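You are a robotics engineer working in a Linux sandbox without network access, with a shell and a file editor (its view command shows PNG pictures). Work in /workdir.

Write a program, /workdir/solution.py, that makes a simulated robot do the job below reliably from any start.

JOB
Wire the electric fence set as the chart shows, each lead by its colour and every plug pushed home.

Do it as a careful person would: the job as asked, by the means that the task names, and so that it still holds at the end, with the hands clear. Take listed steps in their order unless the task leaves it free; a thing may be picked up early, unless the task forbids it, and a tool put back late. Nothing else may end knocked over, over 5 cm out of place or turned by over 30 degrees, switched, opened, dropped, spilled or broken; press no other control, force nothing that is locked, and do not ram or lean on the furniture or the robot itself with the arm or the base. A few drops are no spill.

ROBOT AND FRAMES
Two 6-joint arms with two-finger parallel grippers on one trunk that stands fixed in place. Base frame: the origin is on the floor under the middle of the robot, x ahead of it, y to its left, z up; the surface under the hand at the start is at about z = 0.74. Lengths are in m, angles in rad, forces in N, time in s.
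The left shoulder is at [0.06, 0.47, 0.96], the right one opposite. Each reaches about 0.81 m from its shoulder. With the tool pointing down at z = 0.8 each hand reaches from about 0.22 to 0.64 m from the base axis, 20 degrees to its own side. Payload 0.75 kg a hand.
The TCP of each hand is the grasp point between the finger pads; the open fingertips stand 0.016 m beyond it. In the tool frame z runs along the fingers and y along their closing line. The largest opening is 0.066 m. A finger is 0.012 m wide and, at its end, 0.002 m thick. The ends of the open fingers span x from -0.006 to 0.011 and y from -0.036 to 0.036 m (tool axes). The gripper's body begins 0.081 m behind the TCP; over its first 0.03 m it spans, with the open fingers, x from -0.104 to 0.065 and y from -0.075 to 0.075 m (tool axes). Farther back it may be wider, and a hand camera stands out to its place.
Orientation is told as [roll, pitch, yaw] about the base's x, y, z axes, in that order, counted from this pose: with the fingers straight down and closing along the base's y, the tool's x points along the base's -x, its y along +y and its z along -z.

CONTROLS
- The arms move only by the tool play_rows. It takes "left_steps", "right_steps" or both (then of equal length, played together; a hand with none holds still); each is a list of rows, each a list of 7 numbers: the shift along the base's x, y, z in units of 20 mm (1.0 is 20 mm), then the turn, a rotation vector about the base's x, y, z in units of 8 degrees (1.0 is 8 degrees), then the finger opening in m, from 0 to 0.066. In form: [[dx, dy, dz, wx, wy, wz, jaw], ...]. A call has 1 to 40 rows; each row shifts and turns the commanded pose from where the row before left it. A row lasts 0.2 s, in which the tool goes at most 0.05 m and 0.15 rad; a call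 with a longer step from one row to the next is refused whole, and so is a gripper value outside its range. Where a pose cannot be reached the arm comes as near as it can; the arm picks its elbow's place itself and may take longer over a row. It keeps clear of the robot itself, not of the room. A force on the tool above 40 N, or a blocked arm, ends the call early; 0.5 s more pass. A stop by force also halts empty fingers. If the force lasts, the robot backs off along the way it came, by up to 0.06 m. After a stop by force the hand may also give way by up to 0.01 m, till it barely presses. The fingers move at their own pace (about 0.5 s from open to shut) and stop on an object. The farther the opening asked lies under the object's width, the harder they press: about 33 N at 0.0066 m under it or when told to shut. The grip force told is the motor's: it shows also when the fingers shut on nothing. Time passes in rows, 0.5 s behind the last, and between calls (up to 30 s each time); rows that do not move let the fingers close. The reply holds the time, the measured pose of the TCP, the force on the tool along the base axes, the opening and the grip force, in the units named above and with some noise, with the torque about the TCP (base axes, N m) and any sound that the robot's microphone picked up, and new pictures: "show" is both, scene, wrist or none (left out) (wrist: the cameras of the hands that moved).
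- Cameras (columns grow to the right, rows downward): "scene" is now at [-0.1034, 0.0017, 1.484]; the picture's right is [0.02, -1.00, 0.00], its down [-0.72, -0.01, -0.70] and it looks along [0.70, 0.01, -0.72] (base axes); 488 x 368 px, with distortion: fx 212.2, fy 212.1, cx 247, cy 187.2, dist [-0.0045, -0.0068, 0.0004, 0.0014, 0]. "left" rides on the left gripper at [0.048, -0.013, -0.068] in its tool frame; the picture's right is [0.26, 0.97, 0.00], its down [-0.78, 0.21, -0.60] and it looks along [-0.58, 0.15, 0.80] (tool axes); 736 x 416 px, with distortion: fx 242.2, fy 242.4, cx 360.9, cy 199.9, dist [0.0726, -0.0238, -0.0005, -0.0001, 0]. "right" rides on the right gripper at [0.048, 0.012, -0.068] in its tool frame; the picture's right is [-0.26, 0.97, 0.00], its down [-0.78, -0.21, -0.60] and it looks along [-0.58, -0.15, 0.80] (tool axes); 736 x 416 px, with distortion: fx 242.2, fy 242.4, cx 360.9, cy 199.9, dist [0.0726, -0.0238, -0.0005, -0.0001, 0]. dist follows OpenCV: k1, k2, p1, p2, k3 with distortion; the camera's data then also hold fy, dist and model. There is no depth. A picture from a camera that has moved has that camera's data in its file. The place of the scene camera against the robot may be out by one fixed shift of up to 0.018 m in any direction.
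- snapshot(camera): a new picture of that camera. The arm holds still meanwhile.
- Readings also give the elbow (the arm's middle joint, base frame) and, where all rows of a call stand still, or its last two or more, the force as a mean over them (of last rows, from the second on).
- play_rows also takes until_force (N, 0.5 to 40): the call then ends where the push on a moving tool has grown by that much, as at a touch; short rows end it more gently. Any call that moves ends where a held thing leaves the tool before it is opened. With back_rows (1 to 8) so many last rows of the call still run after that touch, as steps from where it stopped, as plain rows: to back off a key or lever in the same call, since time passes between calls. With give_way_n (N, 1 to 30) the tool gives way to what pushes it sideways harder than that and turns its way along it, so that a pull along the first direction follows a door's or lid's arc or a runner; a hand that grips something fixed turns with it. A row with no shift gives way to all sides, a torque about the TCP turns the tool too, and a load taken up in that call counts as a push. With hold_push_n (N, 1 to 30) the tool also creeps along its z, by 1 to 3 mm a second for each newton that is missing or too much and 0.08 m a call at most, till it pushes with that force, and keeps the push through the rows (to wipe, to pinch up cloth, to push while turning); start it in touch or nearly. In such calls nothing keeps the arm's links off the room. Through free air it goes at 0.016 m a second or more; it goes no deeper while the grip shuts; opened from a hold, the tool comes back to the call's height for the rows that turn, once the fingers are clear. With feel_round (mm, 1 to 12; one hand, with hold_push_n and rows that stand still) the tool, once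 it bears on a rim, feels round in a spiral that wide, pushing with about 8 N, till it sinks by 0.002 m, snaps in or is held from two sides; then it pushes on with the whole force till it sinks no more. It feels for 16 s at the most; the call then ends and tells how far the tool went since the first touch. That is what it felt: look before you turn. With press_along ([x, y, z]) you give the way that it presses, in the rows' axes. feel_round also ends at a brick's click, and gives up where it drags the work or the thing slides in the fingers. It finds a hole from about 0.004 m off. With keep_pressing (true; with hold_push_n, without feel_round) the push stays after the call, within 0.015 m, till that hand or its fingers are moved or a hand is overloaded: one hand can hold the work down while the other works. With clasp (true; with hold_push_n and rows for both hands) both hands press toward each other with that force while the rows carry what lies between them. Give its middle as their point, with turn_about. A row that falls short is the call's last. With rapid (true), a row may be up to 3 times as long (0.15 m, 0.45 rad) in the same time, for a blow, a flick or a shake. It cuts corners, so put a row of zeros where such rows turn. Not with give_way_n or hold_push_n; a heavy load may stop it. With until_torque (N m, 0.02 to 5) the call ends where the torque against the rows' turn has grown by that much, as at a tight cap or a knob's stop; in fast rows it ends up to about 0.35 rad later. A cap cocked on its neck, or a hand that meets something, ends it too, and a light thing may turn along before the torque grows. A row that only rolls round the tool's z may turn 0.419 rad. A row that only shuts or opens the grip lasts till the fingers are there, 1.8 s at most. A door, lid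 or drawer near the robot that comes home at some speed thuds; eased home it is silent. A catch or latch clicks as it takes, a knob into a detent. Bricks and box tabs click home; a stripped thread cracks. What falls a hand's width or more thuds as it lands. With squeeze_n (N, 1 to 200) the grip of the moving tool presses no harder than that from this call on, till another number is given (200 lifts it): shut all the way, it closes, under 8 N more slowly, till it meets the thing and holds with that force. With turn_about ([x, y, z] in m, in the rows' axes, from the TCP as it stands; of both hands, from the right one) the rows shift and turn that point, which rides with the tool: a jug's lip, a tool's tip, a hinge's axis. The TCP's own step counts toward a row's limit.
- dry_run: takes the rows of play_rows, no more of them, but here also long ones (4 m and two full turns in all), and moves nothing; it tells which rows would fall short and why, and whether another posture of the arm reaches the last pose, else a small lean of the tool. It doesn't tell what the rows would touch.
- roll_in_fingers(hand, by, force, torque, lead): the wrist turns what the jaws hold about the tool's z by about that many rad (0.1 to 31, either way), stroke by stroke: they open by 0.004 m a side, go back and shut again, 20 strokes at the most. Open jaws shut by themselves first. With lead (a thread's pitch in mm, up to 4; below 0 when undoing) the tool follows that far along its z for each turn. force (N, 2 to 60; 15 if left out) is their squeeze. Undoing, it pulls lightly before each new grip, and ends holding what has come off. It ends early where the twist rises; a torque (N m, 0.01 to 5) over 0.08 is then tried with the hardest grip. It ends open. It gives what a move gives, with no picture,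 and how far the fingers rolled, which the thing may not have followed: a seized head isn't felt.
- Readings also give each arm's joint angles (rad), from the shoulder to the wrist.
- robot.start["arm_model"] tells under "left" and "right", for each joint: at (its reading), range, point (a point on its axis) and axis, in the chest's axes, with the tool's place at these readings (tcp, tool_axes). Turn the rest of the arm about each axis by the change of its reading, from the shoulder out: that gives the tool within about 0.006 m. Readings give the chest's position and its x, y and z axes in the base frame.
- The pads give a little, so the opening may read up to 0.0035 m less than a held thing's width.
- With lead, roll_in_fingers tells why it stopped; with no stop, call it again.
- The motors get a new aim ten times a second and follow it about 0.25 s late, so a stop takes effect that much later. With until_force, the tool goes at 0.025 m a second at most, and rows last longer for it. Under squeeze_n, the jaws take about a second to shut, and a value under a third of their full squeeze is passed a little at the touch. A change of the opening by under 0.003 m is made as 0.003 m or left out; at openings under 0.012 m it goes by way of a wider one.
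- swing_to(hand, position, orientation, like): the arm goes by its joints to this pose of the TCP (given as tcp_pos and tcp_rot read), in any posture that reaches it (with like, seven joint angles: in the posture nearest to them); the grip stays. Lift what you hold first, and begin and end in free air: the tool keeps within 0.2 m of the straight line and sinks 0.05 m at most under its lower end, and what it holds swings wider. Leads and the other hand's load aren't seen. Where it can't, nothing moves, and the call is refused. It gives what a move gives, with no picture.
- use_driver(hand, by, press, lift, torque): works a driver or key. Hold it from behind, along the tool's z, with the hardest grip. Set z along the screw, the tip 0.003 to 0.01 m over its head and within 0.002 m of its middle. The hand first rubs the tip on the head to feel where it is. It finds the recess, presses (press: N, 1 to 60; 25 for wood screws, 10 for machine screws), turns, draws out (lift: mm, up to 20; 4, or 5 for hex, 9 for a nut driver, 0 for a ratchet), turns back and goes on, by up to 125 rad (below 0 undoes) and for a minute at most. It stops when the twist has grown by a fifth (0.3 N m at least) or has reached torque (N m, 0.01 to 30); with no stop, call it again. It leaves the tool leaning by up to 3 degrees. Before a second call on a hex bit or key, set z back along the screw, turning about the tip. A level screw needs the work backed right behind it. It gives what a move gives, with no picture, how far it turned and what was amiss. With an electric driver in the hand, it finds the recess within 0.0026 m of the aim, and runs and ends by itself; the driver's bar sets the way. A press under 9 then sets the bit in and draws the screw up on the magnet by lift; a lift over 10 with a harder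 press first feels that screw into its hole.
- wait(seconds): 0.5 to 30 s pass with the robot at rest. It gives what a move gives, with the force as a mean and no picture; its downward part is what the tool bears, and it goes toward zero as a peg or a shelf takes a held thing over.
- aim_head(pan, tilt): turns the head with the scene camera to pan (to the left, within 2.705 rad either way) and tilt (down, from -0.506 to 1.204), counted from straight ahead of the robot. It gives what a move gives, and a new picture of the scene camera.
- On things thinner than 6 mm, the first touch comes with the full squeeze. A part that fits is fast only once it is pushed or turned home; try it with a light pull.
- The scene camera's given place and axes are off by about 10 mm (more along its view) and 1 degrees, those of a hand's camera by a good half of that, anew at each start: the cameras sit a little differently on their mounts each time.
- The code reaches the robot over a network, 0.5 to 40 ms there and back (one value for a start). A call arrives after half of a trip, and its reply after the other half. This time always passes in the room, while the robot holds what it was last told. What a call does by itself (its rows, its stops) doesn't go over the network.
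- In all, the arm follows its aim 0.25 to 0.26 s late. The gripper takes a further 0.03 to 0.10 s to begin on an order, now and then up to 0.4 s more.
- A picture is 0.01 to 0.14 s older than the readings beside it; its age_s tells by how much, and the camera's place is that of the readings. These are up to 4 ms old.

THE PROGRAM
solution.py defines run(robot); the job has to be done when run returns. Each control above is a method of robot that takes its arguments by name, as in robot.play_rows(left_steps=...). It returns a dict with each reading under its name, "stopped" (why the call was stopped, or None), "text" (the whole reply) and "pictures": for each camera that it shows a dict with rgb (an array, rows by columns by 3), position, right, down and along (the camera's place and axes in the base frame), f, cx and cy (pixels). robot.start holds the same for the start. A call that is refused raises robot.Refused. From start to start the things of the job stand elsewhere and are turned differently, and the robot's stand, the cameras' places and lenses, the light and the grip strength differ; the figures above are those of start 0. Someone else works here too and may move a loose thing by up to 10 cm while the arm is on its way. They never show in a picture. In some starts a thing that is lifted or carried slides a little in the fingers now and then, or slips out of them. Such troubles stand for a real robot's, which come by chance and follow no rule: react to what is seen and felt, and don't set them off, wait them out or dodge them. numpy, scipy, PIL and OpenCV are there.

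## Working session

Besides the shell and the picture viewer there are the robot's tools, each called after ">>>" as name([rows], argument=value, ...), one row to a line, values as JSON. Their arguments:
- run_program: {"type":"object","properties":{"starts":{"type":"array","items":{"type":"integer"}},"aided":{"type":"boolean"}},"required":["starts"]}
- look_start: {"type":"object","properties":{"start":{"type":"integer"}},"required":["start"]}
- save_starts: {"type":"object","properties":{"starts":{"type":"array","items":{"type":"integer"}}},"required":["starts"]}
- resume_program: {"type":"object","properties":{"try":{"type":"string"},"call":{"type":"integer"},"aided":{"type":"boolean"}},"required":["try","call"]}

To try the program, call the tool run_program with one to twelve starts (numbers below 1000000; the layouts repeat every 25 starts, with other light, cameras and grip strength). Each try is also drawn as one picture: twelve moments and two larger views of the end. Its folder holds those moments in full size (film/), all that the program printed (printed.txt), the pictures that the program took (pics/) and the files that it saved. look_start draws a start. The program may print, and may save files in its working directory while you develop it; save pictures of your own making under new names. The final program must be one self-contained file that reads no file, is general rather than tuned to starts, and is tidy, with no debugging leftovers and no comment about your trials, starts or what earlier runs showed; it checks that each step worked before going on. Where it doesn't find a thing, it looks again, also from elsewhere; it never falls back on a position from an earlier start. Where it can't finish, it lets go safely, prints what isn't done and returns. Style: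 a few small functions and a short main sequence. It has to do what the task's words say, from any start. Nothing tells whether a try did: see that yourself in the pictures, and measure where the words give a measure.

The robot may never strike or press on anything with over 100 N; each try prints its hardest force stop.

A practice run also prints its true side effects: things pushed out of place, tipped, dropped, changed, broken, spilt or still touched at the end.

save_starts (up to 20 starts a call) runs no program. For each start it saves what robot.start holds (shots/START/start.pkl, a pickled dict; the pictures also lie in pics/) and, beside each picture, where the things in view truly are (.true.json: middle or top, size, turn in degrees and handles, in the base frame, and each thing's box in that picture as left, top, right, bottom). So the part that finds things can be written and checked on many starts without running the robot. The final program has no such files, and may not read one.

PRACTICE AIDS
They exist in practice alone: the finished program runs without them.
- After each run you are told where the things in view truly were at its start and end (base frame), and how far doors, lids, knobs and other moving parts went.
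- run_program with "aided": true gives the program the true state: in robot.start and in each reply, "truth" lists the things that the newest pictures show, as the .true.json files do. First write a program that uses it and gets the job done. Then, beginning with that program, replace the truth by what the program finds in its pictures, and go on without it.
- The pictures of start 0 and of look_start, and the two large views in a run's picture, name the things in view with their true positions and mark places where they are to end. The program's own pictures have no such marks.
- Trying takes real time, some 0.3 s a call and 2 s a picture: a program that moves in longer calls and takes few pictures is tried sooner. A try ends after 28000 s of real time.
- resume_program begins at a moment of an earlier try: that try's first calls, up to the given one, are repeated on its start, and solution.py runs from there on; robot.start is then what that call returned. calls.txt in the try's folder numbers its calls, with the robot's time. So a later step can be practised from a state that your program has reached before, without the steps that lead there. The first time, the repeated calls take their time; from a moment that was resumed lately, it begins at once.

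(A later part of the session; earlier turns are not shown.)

```bash
cd /workdir; ls; ls dev dev/src; wc -l dev/src/*; cat dev/src/p1_geometry* dev/src/p3_arm*
```

```text
dev
pics
runs
shots
solution.py
start0
view
dev:
__pycache__
arm.py
ba.pkl
ba.py
ba2.py
build.sh
calheld.py
core.py
dbg.py
det.pkl
det.py
ekf.py
exp1.py
fing.pkl
fingfit.py
geo.py
kin.py
lin.pkl
mont.py
ortho.png
ortho.py
plot.py
r12.pkl
rb.py
replay12.py
ring.py
sfm.pkl
sfm.py
show.py
src
src_015
src_017
tfind.py
theld.py
tik.py
tips.py
tk.py
tk2.py
tmove.py
tp2.py
tp3.py
tpitch.py
tplan.py
tplug.py
tpush.py
vis.py
wrap.py

dev/src:
p1_geometry.py
p2_vision.py
p3_arm.py
p4_board.py
p5_job.py
   96 dev/src/p1_geometry.py
  149 dev/src/p2_vision.py
  162 dev/src/p3_arm.py
   82 dev/src/p4_board.py
  392 dev/src/p5_job.py
  881 total
"""Wires the electric fence set: each lead's two plugs go into the sockets that the chart names."""
import contextlib
import itertools

import cv2
import numpy as np
from scipy.optimize import minimize
from scipy.spatial.transform import Rotation

# The sockets from left to right, with their places along the row of devices.
SOCKETS = {"panel OUT": 0.370, "battery CHARGE": 0.240, "battery LOAD": 0.170, "energizer POWER": 0.060,
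           "energizer GROUND": 0.0, "energizer FENCE": -0.060, "arrester IN": -0.165, "arrester OUT": -0.225,
           "tester FENCE": -0.330, "tester GROUND": -0.390}
CHART = {"yellow": ("panel OUT", "battery CHARGE"), "black": ("battery LOAD", "energizer POWER"),
         "red": ("energizer FENCE", "arrester IN"), "blue": ("arrester OUT", "tester FENCE"),
         "green": ("energizer GROUND", "tester GROUND")}
TABLE_Z, PLUG_Z, SOCKET_Z = 0.740, 0.746, 0.792
BODY, PINS = 0.028, {"yellow": 0.010, "black": 0.010, "red": 0.014, "blue": 0.014, "green": 0.014}
WOOD = np.array([200.0, 165.0, 115.0])
DOWN = np.diag([-1.0, 1.0, -1.0, 1.0])
JOINTS = [0, 1, 3, 4, 5, 6]
OPEN, NARROW, SNUG, HELD, SHUT = 0.066, 0.026, 0.018, 0.012, 0.002
# A finger's outline near its end, in the tool frame, y counted outward from its pad.
FINGER = np.array([[-0.0104, 0, -0.034], [-0.0017, 0, 0.016], [0.009, 0, 0.016], [0.018, 0.025, -0.034]])
ROW = np.array([0.02] * 3 + [np.radians(8)] * 3)
TRAVEL_Z = 0.875
GRIP_Z = 0.013
# For each joint: its limits, how far it sags and sticks behind its aim (rad), and its stiffness (N m per rad).
LOWEST, HIGHEST = np.array([-0.8, -1.5, 0.4, -3.0, 0.1, -3.02]), np.array([2.2, 1.2, 2.9, 3.0, 2.17, 3.02])
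SAG, FRICTION = np.array([0, -16, -7, 0, 0, 0]) / 1000, np.array([2.7, 12, 7.5, 4.5, 3.5, 3.5]) / 1000
STIFFNESS, WAIST_TORQUE = np.array([43, 265, 227, 78, 37, 10.4]), 4.7
SWAY = np.array([[0, 0, 0], [0, 1.5, 2], [0, 1.5, -2], [0, -1.5, 2], [0, -1.5, -2], [0, 0, 0]])


class Trouble(Exception):
    """A step did not work."""


# ---------------------------------------------------------------- geometry

def pose(shift=(0, 0, 0), turn=(0, 0, 0)):
    matrix = np.eye(4)
    matrix[:3, :3] = cv2.Rodrigues(np.array(turn, float))[0]
    matrix[:3, 3] = shift
    return matrix


HOVER = pose([-0.018, 0, -0.059])


def carry(frame, points):
    return points @ frame[:3, :3].T + frame[:3, 3]


def gap(start, end):
    """The shift and the turn that lead from one pose to another."""
    return np.r_[end[:3, 3] - start[:3, 3], Rotation.from_matrix(end[:3, :3] @ start[:3, :3].T).as_rotvec()]


def distance(start, end):
    return np.linalg.norm(end[:3, 3] - start[:3, 3])


def leaning(tilt, roll=0.0):
    """The tool's orientation with its fingers tilted forward, then rolled about the forward axis."""
    return pose(turn=[np.radians(roll), 0, 0]) @ pose(turn=[0, -np.radians(tilt), 0]) @ DOWN


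def plane(xs, ys, zs):
    return np.stack(np.meshgrid(xs, ys, zs, indexing="ij"), -1).squeeze()


class View:
    """A picture and the pose of its camera."""

    def __init__(self, picture):
        self.rgb = picture["rgb"]
        self.focal = np.array([picture["f"], picture["fy"]])
        self.centre = np.array([picture["cx"], picture["cy"]])
        self.dist = picture["dist"]
        axes = np.transpose([picture["right"], picture["down"], picture["along"]])
        self.camera = pose(picture["position"], Rotation.from_matrix(axes).as_rotvec())

    def project(self, points, camera=None):
        camera = self.camera if camera is None else camera
        local = (points - camera[:3, 3]) @ camera[:3, :3]
        depth = np.maximum(local[..., 2], np.hypot(local[..., 0], local[..., 1]) / 2 + 1e-9)
        a, b = local[..., 0] / depth, local[..., 1] / depth
        k1, k2, p1, p2, k3 = self.dist
        r = a * a + b * b
        gain = 1 + r * (k1 + r * (k2 + r * k3))
        bent = [a * gain + 2 * p1 * a * b + p2 * (r + 2 * a * a), b * gain + 2 * p2 * a * b + p1 * (r + 2 * b * b)]
        return np.stack(bent, -1) * self.focal + self.centre

    def sample(self, image, points):
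        return cv2.remap(image, self.project(points).astype("f4"), None, cv2.INTER_LINEAR)


# ---------------------------------------------------------------- the arms

class Arm:
    """One arm. Its poses are true ones: the readings, mended by the errors that the pictures have shown."""

    def __init__(self, robot, side):
        model, chest = robot.start["arm_model"][side], np.array(robot.start["chest position"])
        self.robot, self.side, self.sign = robot, side, 1 if side == "left" else -1
        self.zero, self.axes = np.array(model["at"])[JOINTS], np.array(model["axis"])[JOINTS]
        self.pivots = np.array(model["point"])[JOINTS] + chest
        self.rest = pose(model["tcp"] + chest, Rotation.from_matrix(np.transpose(model["tool_axes"])).as_rotvec())
        self.read(robot.start)
        self.command, self.jaw, self.error, self.heard = self.rest, OPEN, np.zeros(15), ""
        self.sag, self.friction, self.shadows = SAG.copy(), FRICTION.copy(), {}
        self.told_mount = np.linalg.inv(self.chain(self.q)[0]) @ View(robot.start["pictures"][side]).camera
        self.mount = self.told_mount

    def read(self, reply):
        self.q = np.array(reply[self.side + "_joint angles"])[JOINTS]
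        self.width = reply[self.side + "_width"]

    def call(self, control, **arguments):
        try:
            reply = getattr(self.robot, control)(**arguments)
        except self.robot.Refused as refusal:
            raise Trouble(refusal) from None
        self.read(reply)
        self.heard += str(reply.get("heard", ""))
        return reply

    def chain(self, q):
        """The tool's pose and its Jacobian by the arm's model."""
        frame, axes, pivots = np.eye(4), [], []
        for axis, pivot, angle in zip(self.axes, self.pivots, q - self.zero):
            axes.append(frame[:3, :3] @ axis)
            pivots.append(carry(frame, pivot))
            frame = frame @ pose(pivot, axis * angle) @ pose(-pivot)
        frame = frame @ self.rest
        return frame, np.r_[np.cross(axes, frame[:3, 3] - pivots).T, np.transpose(axes)]

    def tool(self, q=None, error=None):
        q, error = self.q if q is None else q, self.error if error is None else error
        return pose(error[6:9]) @ self.chain(q + error[:6])[0] @ pose(error[9:12], error[12:])

    def look(self):
        """A new picture with its camera's true pose; the told pose is finer than the joint readings."""
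        view = View(self.robot.snapshot(camera=self.side)["pictures"][self.side])
        frame, jacobian = self.chain(self.q)
        miss = gap(frame, view.camera @ np.linalg.inv(self.told_mount))
        view.q = self.q + np.linalg.solve(jacobian.T @ jacobian + 1e-4 * np.eye(6), jacobian.T @ miss)
        view.camera = self.tool(view.q) @ self.mount
        return view

    def solve(self, target, spare=0.0):
        """The joint angles for a pose, or None where they come too near their limits."""
        x, y, _ = carry(target, np.array([0, 0, -0.2])) - self.pivots[0]
        q = np.array([-self.sign * np.arctan2(y, x), 0.5, 1.4, 0, 1.0, 0])
        q[5] = self.sign * gap(self.tool(q), target)[5]
        for _ in range(40):
            miss, jacobian = gap(self.tool(q), target), self.chain(q + self.error[:6])[1]
            step = np.linalg.solve(jacobian.T @ jacobian + 1e-5 * np.eye(6), jacobian.T @ miss)
            q += step / max(1, 2 * np.abs(step).max())
            if q[4] + self.error[4] < 0:
                q[3:] = q[3] + np.pi, -q[4] - 2 * self.error[4], q[5] + np.pi
            if np.abs(miss).max() < 2e-5:
                q = (q + np.pi) % (2 * np.pi) - np.pi
                return q if np.all((q > LOWEST + spare) & (q < HIGHEST - spare)) else None
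        return None

    def reaches(self, *targets):
        return all(self.solve(target, 0.04) is not None for target in targets)

    def goal(self, target):
        q = self.solve(target)
        if q is None:
            raise Trouble("a pose is out of reach")
        return q

    def path(self, goal, stride):
        """Joint angles that take the fingers straight to a goal while the wrist turns evenly."""
        start, end = self.tool()[:3, 3], self.tool(goal)[:3, 3]
        count = int(max(np.linalg.norm(end - start) / stride, np.abs(goal - self.q).sum() / 0.13)) + 1
        way = np.linspace(self.q, goal, count + 1)
        for q, point in zip(way, np.linspace(start, end, count + 1)):
            for _ in range(3):
                q[:3] += np.linalg.solve(self.chain(q)[1][:3, :3], point - self.tool(q)[:3, 3])
        return way

    def play(self, aims):
        frames, rows = [self.command] + [self.chain(aim)[0] for aim in aims], []
        for shift in itertools.starmap(gap, zip(frames, frames[1:])):
            parts = int(max(np.linalg.norm(shift[:3]) / 0.048, np.linalg.norm(shift[3:]) / 0.145)) + 1
            rows += [[*(shift / parts / ROW).tolist(), self.jaw]] * parts
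        for first in range(0, len(rows), 40):
            reply = self.call("play_rows", **{self.side + "_steps": rows[first:first + 40]})
            if reply["stopped"] or "out of reach" in reply["text"]:
                self.command = self.chain(self.q + SAG)[0]
                raise Trouble(reply["stopped"] or "a pose is out of reach")
        self.command = frames[-1]

    def go(self, goal, stride, free=True):
        """Goes to joint angles, aiming past the joints' sag and friction; in free air it learns them."""
        way = self.path(goal, stride)
        heading = np.sign(np.diff(way, axis=0)) * (np.ptp(way, axis=0) > 0.001)
        aims = way[1:] + self.sag + heading * self.friction
        self.play([*aims, aims[-1], goal + self.sag] if free else aims)
        miss = free * np.clip(goal - self.q, -0.012, 0.012) * np.abs(heading[-1])
        self.sag += 0.4 * miss
        self.friction = np.clip(self.friction + 0.1 * heading[-1] * miss, 0.4 * FRICTION, 1.4 * FRICTION)

    def move(self, target, stride=0.03, free=True):
        self.go(self.goal(target), stride, free)

    def haul(self, target):
        """Carries a plug in short stages, so that a cord that has caught is felt before it is strained."""
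        way = self.path(self.goal(target), 0.012)
        for q in [*way[3:-1:3], way[-1]]:
            self.go(q, 0.015)
            if distance(self.tool(), self.tool(q)) > 0.011:
                raise Trouble("a cord holds the hand back")

    def hop(self, target):
        """Goes to a pose, by way of a safe height unless it is near."""
        step = self.haul if self.jaw == 0 else self.move
        if distance(self.tool(), target) > 0.04:
            for frame in (self.tool(), target):
                raised = pose([0, 0, TRAVEL_Z - frame[2, 3]]) @ frame
                if frame[2, 3] < TRAVEL_Z - 0.015 and self.solve(raised) is not None:
                    step(raised)
        step(target)

    def bear(self, target, point, force):
        """Stands in a pose and pushes at a point. The push sways, so that neither the joints nor the work stick.

        What the waist cannot give comes from pressing outward from it."""
        goal = self.goal(target)
        jacobian = self.chain(goal)[1]
        levers, aims = jacobian[:3].T + np.cross(jacobian[3:].T, point - target[:3, 3]), []
        for last, sway in zip(SWAY, SWAY[1:]):
            push = force + sway
            push[1] += (np.clip(levers[0] @ push, -WAIST_TORQUE, WAIST_TORQUE) - levers[0] @ push) / levers[0, 1]
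            heading = np.sign(levers @ ((sway - last) * [0, 0.3, 1]))
            aims += [goal + self.sag + levers @ push / STIFFNESS + heading * self.friction] * 2
        self.play(aims)

    def grip(self, jaw):
        self.jaw = jaw
        self.play([self.q + self.sag] * 3)

    def is_parked(self):
        return distance(self.tool(), pose([0.33, 0.47 * self.sign, 1.0])) < 0.05

    def park(self):
        """Takes the hand up and to its own side."""
        place = [0.33, 0.47 * self.sign, 1.0]
        if not self.is_parked():
            if self.tool()[2, 3] < 0.94:
                self.hop(pose([0.33, np.clip(self.tool()[1, 3] * self.sign, 0.1, 0.47) * self.sign, 0.96]) @ DOWN)
            self.call("swing_to", hand=self.side, position=place, orientation=[0, 0, 0])
            self.command = pose(place) @ DOWN
```

```bash
cd /workdir; cat dev/src/p5_job*
```

```text
# ---------------------------------------------------------------- finding

def take_turn(arm, board):
    for other in board.arms:
        if other is not arm:
            other.park()


def nearest_arm(board, along):
    """Gives the turn to the arm on whose side a place along the row is."""
    arm = max(board.arms, key=lambda arm: arm.sign * (along + board.state[1]) + 0.1 * (not arm.is_parked()))
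    take_turn(arm, board)
    return arm


def lookout(arm, board, back, along, height, tilt, yaw=0):
    """Takes the hand to a place in front of the devices, or to one near it, and takes a picture."""
    for outward, steeper in itertools.product((0, 0.05, -0.05, 0.1), (0, 10, -10)):
        target = board.frame() @ pose([-back, along + outward * arm.sign, height - SOCKET_Z], [0, 0, np.radians(yaw)])
        target = target @ leaning(tilt - steeper)
        if arm.reaches(target):
            arm.hop(target)
            return arm.look()
    raise Trouble("no place to look from")


def survey(arm, board):
    """Learns where the arm's fingers show in its camera and where the sockets are; notes the plugs that it sees."""
    def tour(jaw, *places):
        arm.jaw = jaw
        views = [lookout(arm, board, back, along * arm.sign, height, tilt, yaw * arm.sign)
                 for back, along, height, tilt, yaw in places]
        arm.shadows[jaw] = finger_shadow(views)
        return views

    take_turn(arm, board)
    wide = tour(OPEN, (0.17, 0.3, 0.91, 0, 0), (0.15, 0.3, 0.88, 25, 0), (0.15, 0.18, 0.88, 20, 0), (0.15, 0.06, 0.88, 25, 0))
    arm.mount = fit_mount(wide[0], arm.mount, arm.shadows[OPEN])
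    if len(board.update(arm, wide, (0.75, 0.87, 1, 1.15, 1.33))) < 5:
        raise Trouble("the sockets were not found")
    tour(HELD, (0.17, 0.06, 0.865, 0, 0), (0.17, 0.12, 0.865, 0, 0))
    narrow = tour(NARROW, (0.08, 0.06, 0.865, 20, 40), (0.16, 0.18, 0.9, 0, 0), (0.08, 0.3, 0.865, 20, -45))
    board.update(arm, narrow)
    for view, colour in itertools.product(wide + narrow, CHART):
        shadow = arm.shadows[OPEN if view in wide else NARROW]
        board.plugs[colour] = distinct(board.plugs[colour] + find_plugs(view, colour, board.frame(), shadow))


def search(board, colour, names, yaw):
    """Looks over the table, first where it last saw them, till it has seen a loose plug for each named socket."""
    hints = [board.local(plug)[:2] for plug in board.plugs[colour]]
    middle = np.mean(hints or [[-0.1, SOCKETS[names[0]]]], 0)
    grid = sorted(itertools.product((-0.07, -0.17), np.arange(-0.48, 0.5, 0.12)),
                  key=lambda place: np.linalg.norm(place - middle))
    plugs = []
    for x, y in hints + grid[:10]:
        if len(plugs) < len(names) and all(distance(plug, board.lying(x, y)) > 0.02 for plug in plugs):
            with contextlib.suppress(Trouble):
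                arm = nearest_arm(board, y)
                view = lookout(arm, board, 0.03 - x, y, 0.91, 15, yaw)
                board.update(arm, [view])
                plugs = distinct(plugs + find_plugs(view, colour, board.frame(), arm.shadows[NARROW]))
    if not plugs:
        raise Trouble("no loose plug was found")
    board.plugs[colour] = plugs
    return plugs


# ---------------------------------------------------------------- choosing

def can_grip(arm, board, tool):
    return board.is_clear(tool) and arm.reaches(tool, tool @ HOVER)


def approach(arm, socket, grip):
    """The roll of a plug with which the arm can push it into a socket, or None."""
    for roll in np.radians([0, 15, -15, 30, -30]):
        if arm.reaches(*[socket @ pose([x, 0, 0], [roll, 0, 0]) @ grip for x in (-0.01, -0.095)]):
            return pose(turn=[roll, 0, 0])
    return None


def pairings(board, plugs, names):
    """The pairs of a plug and a socket, first those that leave the lead's other plug lying free and at rest."""
    def cost(pair):
        start, end = board.local(pair[0])[1], SOCKETS[pair[1]]
        total = abs(end - start)
        for other in [board.local(plug)[1] for plug in plugs[:2] if plug is not pair[0]]:
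            total += 2 * max(0, 0.08 - np.sign(start - other) * (end - other))
            total += 0.3 * sum(abs(SOCKETS[name] - other) for name in names if name != pair[1])
        return total

    return sorted(itertools.product(plugs[:len(names)], names), key=cost)


def direct_grip(arm, board, plug, name, along):
    """A grip that takes a plug from where it lies into a socket, or None."""
    for tilt in (30, 35, 25):
        grip = pose([along, 0, GRIP_Z]) @ leaning(tilt)
        if can_grip(arm, board, plug @ grip) and approach(arm, board.socket(name), grip) is not None:
            return grip
    return None


def detour(board, plug, name, along):
    """An arm, a grip and a place with which an awkward plug can be laid better for its socket."""
    _, y, yaw = board.local(plug)
    others = [other for plugs in board.plugs.values() for other in plugs if other is not plug]
    places = [board.lying(-0.1, SOCKETS[name] + rest * (y - SOCKETS[name]), left * yaw)
              for left, rest in itertools.product((0, 0.4, 0.7), (0.2, 0.4, 0.6, 0.8))]
    places.sort(key=lambda place: any(distance(place, other) < 0.04 for other in others))
    for skew, back, roll, turn, tilt in itertools.product((0, 25, -25, 40, -40), (along, -0.018), (0, 20, -20), (0, 180), (15, 30, 0)):
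        grip = pose([back, 0, GRIP_Z + 0.002 * bool(roll)], [0, 0, np.radians(turn + skew)]) @ leaning(tilt, roll)
        for arm in board.arms:
            if can_grip(arm, board, plug @ grip):
                for place in places:
                    if can_grip(arm, board, place @ grip):
                        return arm, grip, place
    raise Trouble("the plug lies out of reach")


# ---------------------------------------------------------------- handling

def hover(arm, board, colour, plug, grip):
    """Takes the open hand over a plug; returns the plug's pose as seen from there."""
    take_turn(arm, board)
    for _ in range(4):
        expected = plug
        arm.hop(plug @ grip @ HOVER)
        seen = find_plugs(arm.look(), colour, board.frame(), arm.shadows[NARROW])
        plug = min(seen, key=lambda each: distance(each, expected), default=None)
        if plug is None or distance(plug, expected) > 0.03 or abs(gap(plug, expected)[5]) > 0.8:
            raise Trouble("the plug is not where it was")
        if distance(plug, expected) < 0.008 and abs(gap(plug, expected)[5]) < 0.15:
            break
    return plug


def pick_up(arm, tool):
    """Comes down with shut fingers, opens them just over the plug to sweep other cords aside, and takes it."""
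    arm.jaw = SHUT
    for height in (0.03, 0.018, 0.016, 0.015):
        arm.move(pose([0, 0, height]) @ tool, 0.015)
        if height < 0.02 and abs((np.linalg.inv(tool) @ arm.tool())[1, 3]) < 0.0012:
            break
    grasp(arm, tool)
    arm.haul(pose([0, 0, 0.035]) @ tool)


def grasp(arm, tool):
    arm.grip(SNUG)
    arm.move(tool, 0.005, free=False)
    arm.grip(0.0)
    if abs(arm.width - HELD) > 0.003:
        arm.grip(SNUG)
        raise Trouble("the fingers did not close on the plug alone")


def let_go(arm):
    arm.grip(NARROW)
    arm.move(pose([-0.012, 0, 0.045]) @ arm.tool(), 0.015)


def recover(arm, board):
    """After a step that failed: lowers what the hand holds to the table and opens the hand."""
    with contextlib.suppress(Trouble):
        if arm.jaw == 0 and arm.width > 0.003:
            tool = pose([min(0, -0.08 - board.local(arm.tool())[0]), 0, 0]) @ arm.tool()
            arm.move(tool, 0.015)
            arm.move(pose([0, 0, PLUG_Z + GRIP_Z + 0.004 - tool[2, 3]]) @ tool, 0.015)
    with contextlib.suppress(Trouble):
        if arm.jaw != NARROW:
            let_go(arm)


def measure_hold(arm, board, colour, name, grip):
    """The tool's pose from the held plug, by two pictures of the plug against the table."""
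    views = [lookout(arm, board, 0.125, SOCKETS[name] + side, 0.832, 5) for side in (0.015, -0.015)]
    score = np.minimum(*[colour_score(view, colour) for view in views]) * (arm.shadows[HELD] < 0)
    tool = arm.tool(views[1].q)
    plug = expected = tool @ np.linalg.inv(grip)
    for _ in range(2):
        plug, contrast = fit_plug(views[1], score, plug, [0.003, 0.0007, 0.0015, 0, 0.12, 0], 15)
    if np.linalg.norm(gap(plug, expected)[3:]) < 0.12:
        plug, contrast = fit_plug(views[1], score, expected, [0.003, 0.0007, 0.0015, 0, 0.03, 0], 15)
    if contrast < 0.5 or abs(arm.width - HELD) > 0.003:
        raise Trouble("the plug is not square in the fingers")
    return np.linalg.inv(plug) @ tool


def is_sound(grip):
    """Whether a grip is firm and lets the plug go home before the fingers meet the device."""
    return -0.012 < grip[0, 3] < -0.001 and grip[2, 3] < 0.017 and 23 < np.degrees(np.arcsin(grip[0, 2])) < 43


# ---------------------------------------------------------------- plugging in
# Here a hold is the tool's pose from the tip of the plug's pin.

def tip_at(arm, socket, hold):
    return (np.linalg.inv(socket) @ arm.tool() @ np.linalg.inv(hold))[:3, 3]


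def press(arm, socket, hold, force):
    """Presses along a socket's axis from the depth at which the pin is; returns where its tip is then."""
    target = socket @ pose([tip_at(arm, socket, hold)[0], 0, 0]) @ hold
    arm.bear(target, carry(socket, np.array([0.003, 0, 0])), force * socket[:3, 0])
    return tip_at(arm, socket, hold)


def set_on(arm, spot, hold):
    """Lines the pin up with a spot of the face and sets it on it."""
    for deep in (-0.013, -0.009, -0.007, -0.006, -0.005, -0.004):
        arm.move(spot @ pose([deep, 0, 0]) @ hold, 0.015)
        if deep > -0.01 and np.linalg.norm(tip_at(arm, spot, hold)[1:]) < 0.0009:
            break
    arm.move(spot @ pose([0.0005, 0, 0]) @ hold, 0.003, free=False)


def feel_face(arm, spot, hold):
    """How deep the pin seems to be when it bears on a spot of the face."""
    set_on(arm, spot, hold)
    depths = [tip_at(arm, spot, hold)[0]]
    while len(depths) < 2 or len(depths) < 6 and depths[-1] - depths[-2] > 0.0008:
        depths.append(press(arm, spot, hold, 4)[0])
    return depths[-1]


def feel_hold(arm, socket, hold):
    """Mends the hold by a touch beside the socket; the pictures leave it unsure along their line of sight."""
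    deep = feel_face(arm, socket @ pose([0, 0, -0.0055]), hold)
    if deep > 0.004:
        deep = min(deep, feel_face(arm, socket @ pose([0, 0, 0.0055]), hold))
    sight = [-0.02, 0, 0] - (hold @ arm.mount)[:3, 3]
    return pose(np.r_[deep, 0.6 * deep * sight[1:] / sight[0]]) @ hold


def start_pin(arm, spot, hold):
    """Tries the pin at a spot and lets the socket's funnel guide it; returns the bore's pose, or None."""
    set_on(arm, spot, hold)
    for force, least in ((4, -0.005), (6, 0.0008), (7, 0.0012), (8, 0.0015), (9, 0.0035)):
        tip = press(arm, spot, hold, force)
        if tip[0] > 0.0035:
            return spot @ pose(tip * [0, 1, 1])
        if tip[0] < least:
            break
        if tip[0] > 0.001:
            spot = spot @ pose(tip * [0, 0.6, 0.6])
    return None


def push_home(arm, bore, hold, pin):
    """Pushes the started plug harder and harder, rocking it and gripping it afresh; tells whether it snapped home."""
    rocks = np.radians([[0, 0, 0]] * 3 + [[0, 2, 0], [0, -2, 0], [0, 0, 2], [0, 0, -2], [0, 0, 0]])
    for extra in (0, 2, 4):
        for force, rock in zip((8, 11, 14, 15, 15, 16, 16, 20), rocks):
            with contextlib.suppress(Trouble):
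                if "snap" not in arm.heard:
                    press(arm, bore @ pose(turn=rock), hold, force + extra)
        deep = press(arm, bore, hold, 1)[0]
        if "snap" in arm.heard:
            return True
        if deep > 0.004:
            hold = pose([-BODY / 2 - pin - 0.006, 0, 0.009] - hold[:3, 3]) @ hold
            grasp(arm, bore @ pose([min(deep, pin - 0.004), 0, 0]) @ hold)
    for force in range(2, 16, 2):
        if tip_at(arm, bore, hold)[0] > 0:
            press(arm, bore, hold, -force)
    return False


def plug_in(arm, board, colour, name, grip):
    """Takes the held plug to a socket and pushes it home; tells whether that worked."""
    roll, hold = approach(arm, board.socket(name), grip), pose([-BODY / 2 - PINS[colour], 0, 0]) @ grip
    if roll is None:
        return False
    for side in (0.03, -0.03):
        place = board.socket(name) @ pose([-0.018, side, 0.045]) @ roll @ hold
        if arm.reaches(place):
            arm.haul(place)
            board.update(arm, [arm.look()])
    socket = board.socket(name) @ pose([0, 0, 0.0007]) @ roll
    arm.haul(socket @ pose([-0.018, 0, 0]) @ hold)
    hold, arm.heard = feel_hold(arm, socket, hold), ""
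    for sideways, up in ((0, 0), (0, 3), (0, -3), (3, 0), (-3, 0)):
        bore = start_pin(arm, socket @ pose([0, sideways / 1000, up / 1000]), hold)
        if bore is not None:
            if push_home(arm, bore, hold, PINS[colour]):
                return True
            break
    arm.haul(socket @ pose([-0.02, 0, 0]) @ hold)
    return False


# ---------------------------------------------------------------- the job

def deliver(arm, board, colour, name, plug, grip):
    """Takes a plug into its socket. Where that fails, it sets the plug back and mends its grip."""
    tool = hover(arm, board, colour, plug, grip) @ grip
    pick_up(arm, tool)
    for _ in range(3):
        held = measure_hold(arm, board, colour, name, grip)
        if is_sound(held) and plug_in(arm, board, colour, name, held):
            board.wired.add(name)
            board.plugs[colour] = [other for other in board.plugs[colour] if other is not plug]
            return let_go(arm)
        arm.hop(pose([0, 0, 0.002]) @ tool)
        lying = tool @ np.linalg.inv(held)
        grip = direct_grip(arm, board, lying, name, -0.006)
        if grip is None:
            break
        tool = lying @ grip
        tool[2, 3] = max(tool[2, 3], PLUG_Z + GRIP_Z)
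        grasp(arm, tool)
    raise Trouble("the plug would not go in")


def advance(board, colour, names, failures):
    """Puts one plug of a lead into one of the named sockets, or else lays it so that this can be done."""
    along = (-0.006, -0.008, -0.004)[failures % 3]
    pairs = pairings(board, search(board, colour, names, (0, 0, 25, -25)[failures % 4]), names)
    for plug, name in pairs[:2] if failures % 4 < 3 else []:
        for arm in sorted(board.arms, key=lambda arm: -arm.sign * board.socket(name)[1, 3]):
            grip = direct_grip(arm, board, plug, name, along)
            if grip is not None:
                return deliver(arm, board, colour, name, plug, grip)
    plug, name = pairs[0]
    arm, grip, place = detour(board, plug, name, along)
    pick_up(arm, hover(arm, board, colour, plug, grip) @ grip)
    board.plugs[colour] = [place if other is plug else other for other in board.plugs[colour]]
    arm.hop(pose([0, 0, 0.004]) @ place @ grip)
    return let_go(arm)


def wire(board, colour):
    failures = 0
    for _ in range(12):
        names = [name for name in CHART[colour] if name not in board.wired]
        if not names:
            break
        try:
            advance(board, colour, names, failures)
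            failures = 0
        except Trouble as trouble:
            print(f"{colour} lead: {trouble}")
            failures += 1
            for arm in board.arms:
                recover(arm, board)


def inspect(board):
    """Looks along the row: a socket whose ring shows has lost its plug."""
    for along in (-0.36, -0.2, -0.03, 0.11, 0.3):
        with contextlib.suppress(Trouble):
            arm = nearest_arm(board, along)
            board.wired -= set(board.update(arm, [lookout(arm, board, 0.07, along, 0.9, 20)]))


def withdraw(arms):
    for arm in arms * 2:
        with contextlib.suppress(Trouble):
            arm.park()


def find_board(robot, arms):
    """Finds the row of devices with the head's camera and surveys it with both hands' cameras."""
    for pan, tilt in ((0.0, 0.85), (-0.25, 0.7), (0.1, 1.0)):
        withdraw(arms)
        place = locate_board(View(robot.aim_head(pan=pan, tilt=tilt)["pictures"]["scene"]))
        with contextlib.suppress(Trouble):
            if place is not None:
                board = Board(arms, place)
                for arm in arms[::-1]:
                    survey(arm, board)
                return board
    return None


def run(robot):
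    arms = [Arm(robot, "left"), Arm(robot, "right")]
    board = find_board(robot, arms)
    wired = board.wired if board else set()
    for _ in range(1):
        if board and len(wired) < len(SOCKETS):
            for colour in CHART:
                wire(board, colour)
            inspect(board)
    withdraw(arms)
    for colour, names in CHART.items():
        for name in set(names) - wired:
            print(f"Not done: the {colour} lead is not in {name}.")
```

```bash
cd /workdir; cat dev/src/p2_vision* dev/src/p4_board*
```

```text
# ---------------------------------------------------------------- seeing

def peaks(score, least, spacing):
    return np.argwhere((score > least) & (score == cv2.dilate(score, np.ones((spacing, spacing)))))


def fit_outline(score, outlines, start, steps, doubt=1):
    """Moves convex outlines, given in pixels by outlines(x), till they cover the most score.

    Returns x and by how much the score inside stands out from that around them (2 at best)."""
    corners = np.concatenate(outlines(start))
    size = np.clip(np.ptp(corners, axis=0), 0, 400).astype(int) + 80
    low = corners.min(0).astype(int) - 40
    patch = cv2.resize(cv2.warpAffine(score, np.c_[np.eye(2), -low], size.tolist()), None, fx=3, fy=3)

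    def cover(z):
        mask = np.zeros(patch.shape, np.uint8)
        for points in outlines(start + z * steps):
            cv2.fillConvexPoly(mask, cv2.convexHull((((points - low) * 3 + 1) * 16).astype("i4")), 1, shift=4)
        return mask

    def loss(z):
        mask = cover(z)
        return doubt * z @ z - cv2.mean(patch, mask)[0] * cv2.countNonZero(mask) / 9

    z = np.zeros(len(start))
    for stride in (1.0, -0.4):
        simplex = z + stride * np.eye(len(z) + 1, len(z), -1)
        z = minimize(loss, z, method="Nelder-Mead", options=dict(initial_simplex=simplex, xatol=0.02, fatol=1)).x
    mask = cover(z)
    away = cv2.distanceTransform(1 - mask, cv2.DIST_L2, 3) / np.sqrt(mask.sum() + 1)
    halo = ((away > 0.05) & (away < 0.22)).astype(np.uint8)
    return start + z * steps, cv2.mean(patch, mask)[0] - cv2.mean(patch, halo)[0]


def finger_shadow(views):
    """Positive where all the pictures are dark, as they are on the fingers."""
    red = np.max([view.rgb[..., 0] for view in views], 0).astype("f4")
    return np.clip((0.62 * np.percentile(red, 85) - red) / 30, -1, 1).astype("f4")


def fit_mount(view, mount, shadow):
    """Shifts the camera's place on the gripper till the open fingertips are where the pictures show them."""
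    fingers = [(FINGER + [0, OPEN / 2, 0]) * [1, side, 1] for side in (1, -1)]
    for reach in (70, 45):
        window = np.zeros_like(shadow)
        for finger in fingers:
            cv2.circle(window, view.project(finger[1:3].mean(0), mount).astype(int), reach, 1, -1)
        shift, _ = fit_outline(shadow * window, lambda x: [view.project(f, pose(x) @ mount) for f in fingers],
                               np.zeros(3), 0.006)
        mount = pose(shift) @ mount
    return mount


def find_rings(view, board, scales):
    """The pixels at which the bright ring of a socket shows."""
    step = 0.0006
    x, y, z = carry(np.linalg.inv(board), view.camera[:3, 3])
    away = np.hypot(x, z)
    face = carry(board, plane(0, y + np.arange(-1.5 * away, 1.5 * away, step), np.arange(-0.07, 0.07, step)))
    grey = view.sample(np.sqrt(view.rgb.mean(2) + 5), face)
    best = np.zeros_like(grey)
    for scale, size in itertools.product(scales, (0.00275, 0.00375)):
        radius = np.hypot(*np.mgrid[-22:23, -22:23]) * step / scale
        disc = (radius < 0.0085) / np.sum(radius < 0.0085)
        ring = np.exp(-0.5 * ((radius - size) / np.hypot(0.0005, 0.85 * away / view.focal[0] / scale)) ** 2)
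        ring -= np.sum(ring * disc)
        mean = cv2.filter2D(grey, -1, disc)
        spread = np.sqrt(np.abs(cv2.filter2D(grey * grey, -1, disc) - mean * mean) + 0.01)
        match = cv2.filter2D(grey, -1, ring * disc) / spread / np.sqrt(np.sum(ring * ring * disc))
        best = np.maximum(best, match * (spread < 0.2 * mean))
    rings = []
    for i, j in peaks(best[2:-2, 2:-2], 0.78, 15):
        weight = np.maximum(best[i:i + 5, j:j + 5] - 0.75 * best[i + 2, j + 2], 0)
        rings.append(view.project(np.tensordot(weight / weight.sum(), face[i:i + 5, j:j + 5], 2)))
    return rings


def colour_score(view, colour):
    """From 1 where a pixel has the colour to -1 where it has not, judged against the table's wood."""
    some = view.rgb.reshape(-1, 3)[::23].astype(float)
    wood = some[(some[:, 0] > 1.3 * some[:, 2]) & (some[:, 0] > 1.05 * some[:, 1]) & (some[:, 0] > 110)]
    wood = np.median(wood, 0) if len(wood) > 200 else WOOD
    r, g, b = cv2.split(cv2.GaussianBlur(((view.rgb + 5.0) / (wood + 5)).astype("f4"), (0, 0), 0.6))
    redder, bluer = np.log(r / g), np.log(b / g)
    margins = {"yellow": [-bluer - 2 * redder - 0.3, 2 * (redder + 0.38), g - 0.3],
               "black": [1.5 * (0.47 - r + 0.25 * bluer), 0.4 - abs(redder + 0.1), 0.55 - abs(bluer - 0.22)],
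               "red": [redder - 0.35],
               "blue": [bluer - 0.68, -redder - 0.25],
               "green": [-redder - 0.42, 0.3 - bluer]}
    return np.clip(np.min(margins[colour], 0) / 0.15, -1, 1)


def plug_parts():
    """The corners of a plug's body and of its sleeve, about the body's middle; x runs toward the pin."""
    signs = np.array(list(itertools.product((-1, 1), repeat=3)))
    body = [signs * ([BODY / 2, 0.0063, 0.0063] - 0.0018 * (1 - keep)) for keep in np.eye(3)]
    circle = np.c_[np.zeros(8), np.cos(np.arange(8) * np.pi / 4), np.sin(np.arange(8) * np.pi / 4)]
    sleeve = [circle * radius - [BODY / 2 + back, 0, 0] for back, radius in ((0, 0.0042), (0.011, 0.003))]
    return np.concatenate(body), np.concatenate(sleeve)


def fit_plug(view, score, guess, steps, doubt=1):
    """The plug's pose near a guess, and how well it stands out; steps tells how free each shift and turn is."""
    parts, free = plug_parts(), np.eye(6)[np.flatnonzero(steps)]

    def place(x):
        return guess @ pose(*np.split(x @ free, 2))

    x, contrast = fit_outline(score, lambda x: [view.project(carry(place(x), part)) for part in parts],
                              np.zeros(len(free)), free @ steps, doubt)
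    return place(x), contrast


def find_plugs(view, colour, board, shadow):
    """The poses of the plugs of a colour that lie on the table in plain view, the clearest first."""
    plain = (cv2.dilate(shadow, np.ones((5, 5))) < 0).astype("f4")
    score = colour_score(view, colour) * plain
    table = carry(board, plane(np.arange(-0.36, -0.018, 0.001), np.arange(-0.62, 0.62, 0.001), PLUG_Z - SOCKET_Z))
    flat = view.sample(score + 1, table) - 1
    thick = cv2.blur(flat, (9, 9)) + 0.5 * cv2.blur(flat, (19, 19)) - 0.5 * np.maximum(cv2.blur(flat, (61, 61)), -0.4)
    spine = plane(np.arange(-0.02, 0.021, 0.002), [-0.002, 0.002], 0)
    tail = plane(np.arange(-0.04, -0.029, 0.002), np.arange(-0.008, 0.009, 0.001), -0.001)
    found = []
    for spot in sorted(peaks(thick, 0.8, 21), key=lambda spot: -thick[tuple(spot)])[:6]:
        frames = [pose(table[tuple(spot)], [0, 0, yaw]) for yaw in np.arange(12) * np.pi / 12]
        along = max(frames, key=lambda frame: view.sample(score, carry(frame, spine)).sum())
        fits = [fit_plug(view, score, along @ pose(turn=[0, 0, yaw]), [0.004, 0.003, 0, 0, 0, 0.2]) for yaw in (0, np.pi)]
        plug, contrast = max(fits, key=lambda fit: fit[1] + 0.2 * view.sample(score, carry(fit[0], tail)).max(1).mean())
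        in_front = (np.linalg.inv(board) @ plug)[0, 3] < -0.015
        if contrast > 1.1 and in_front and view.sample(plain, carry(plug, spine * 1.4)).mean() > 0.9:
            found.append((contrast, plug))
    return distinct([plug for _, plug in sorted(found, key=lambda fit: -fit[0])])


def distinct(plugs):
    return [plug for n, plug in enumerate(plugs) if all(distance(plug, other) > 0.013 for other in plugs[:n])]


def locate_board(view):
    """Roughly where the energizer's middle socket is, from the green and the yellow box in the scene picture."""
    xs, ys = np.arange(0.35, 0.8, 0.004), np.arange(-0.7, 0.5, 0.004)
    points = plane(xs, ys, 0.81)
    green, yellow = [view.sample(colour_score(view, colour) + 1, points) for colour in ("green", "yellow")]
    green, yellow = cv2.blur(green, (47, 25)), np.roll(cv2.blur(yellow, (31, 23)), 90, 1)
    both = cv2.GaussianBlur(green * yellow, (0, 0), 3)
    return points[np.unravel_index(both.argmax(), both.shape)][:2] - [0.06, 0] if both.max() > 0.3 else None


class Board:
    """The pose of the row of devices and both arms' errors, filtered from the sockets that the hands see."""

    def __init__(self, arms, place):
        spread = np.r_[0.02, 0.005, 0.005, [0.045] * 3, [0.003] * 3, [0.002] * 3, [0.008] * 3]
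        self.arms, self.state = arms, np.r_[place, 0, np.zeros(30)]
        self.plugs, self.wired = {colour: [] for colour in CHART}, set()
        self.cover = np.diag(np.r_[0.035, 0.015, 0.01, spread, spread] ** 2)

    def frame(self, state=None):
        x, y, yaw = (self.state if state is None else state)[:3]
        return pose([x, y, SOCKET_Z], [0, 0, yaw])

    def socket(self, name):
        return self.frame() @ pose([0, SOCKETS[name], 0])

    def local(self, frame):
        """A pose's place before and along the row, and its heading."""
        return gap(np.eye(4), np.linalg.inv(self.frame()) @ frame)[[0, 1, 5]]

    def lying(self, x, y, yaw=0.0):
        return self.frame() @ pose([x, y, PLUG_Z - SOCKET_Z], [0, 0, yaw])

    def is_clear(self, tool):
        """Whether the gripper keeps off the devices, and off the plugs in them, in this pose."""
        row, wired = np.arange(-0.46, 0.46, 0.008), [SOCKETS[name] for name in self.wired]
        walls = [(0.06, row, 0.1), (0, row, 0.07), (-0.015, row, -0.04), (-0.022, wired, 0.006), (-0.036, wired, 0.004)]
        solid = np.concatenate([plane(x, ys, np.linspace(-0.05, top, 12)).reshape(-1, 3) for x, ys, top in walls])
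        x, y, z = carry(np.linalg.inv(tool) @ self.frame(), solid).T
        fingers = (z < 0.02) & (abs(x - 0.003) < 0.016 - 0.37 * z) & (abs(y) < 0.023 - 0.37 * z)
        rail = (z < -0.066) & (abs(x) < 0.036) & (abs(y) < 0.081)
        housing = (z < -0.075) & (abs(x + 0.02) < 0.09) & (abs(y) < 0.042)
        return not np.any(fingers | rail | housing)

    def span(self, arm):
        first = 3 + 15 * self.arms.index(arm)
        return slice(first, first + 15)

    def predict(self, arm, view):
        """The sockets' pixels in a view, and how they change with the state."""
        def pixels(state):
            camera = arm.tool(view.q, state[self.span(arm)]) @ arm.mount
            return view.project(carry(self.frame(state), plane(0, list(SOCKETS.values()), 0)), camera)
        now = pixels(self.state)
        return now, np.stack([(pixels(self.state + step) - now) * 1e5 for step in np.eye(33) * 1e-5], -1)

    def update(self, arm, views, scales=(1.0,)):
        """Takes in the rings that the views show; returns the names of their sockets."""
        for view in views:
            view.camera = arm.tool(view.q) @ arm.mount
        rings = [(n, ring) for n, view in enumerate(views) for ring in find_rings(view, self.frame(), scales)]
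        joints = np.arange(6) + self.span(arm).start
        self.cover[joints, joints] += 0.001 ** 2
        before, gain, slope = self.state, np.zeros((33, 0)), np.zeros((0, 33))
        for slack in (0.05, 0.01, 0.0):
            pixels, slopes = zip(*[self.predict(arm, view) for view in views])

            def surprise(pairs):
                slope = np.reshape([slopes[n][k] for n, k, _ in pairs], (-1, 33))
                miss = np.ravel([ring - pixels[n][k] for n, k, ring in pairs])
                noise = np.eye(len(miss)) * (0.4 + slack * np.abs(miss).max(initial=0)) ** 2
                return miss + slope @ (self.state - before), slope, slope @ self.cover @ slope.T + noise

            def cost(pairs):
                miss, _, spread = surprise(pairs)
                return miss @ np.linalg.solve(spread, miss) + np.linalg.slogdet(spread)[1] - 22 * len(pairs)

            guesses = [[]]
            for n, ring in rings:
                near = np.flatnonzero(np.linalg.norm(pixels[n] - ring, axis=1) < 140)
                guesses = sorted(guesses + [guess + [(n, k, ring)] for guess in guesses for k in near], key=cost)[:20]
            miss, slope, spread = surprise(guesses[0])
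            gain = self.cover @ slope.T @ np.linalg.inv(spread)
            self.state = before + gain @ miss
        self.cover = self.cover - gain @ slope @ self.cover
        for each in self.arms:
            each.error = self.state[self.span(each)]
        for view in views:
            view.camera = arm.tool(view.q) @ arm.mount
        return [list(SOCKETS)[k] for _, k, _ in guesses[0]]
```

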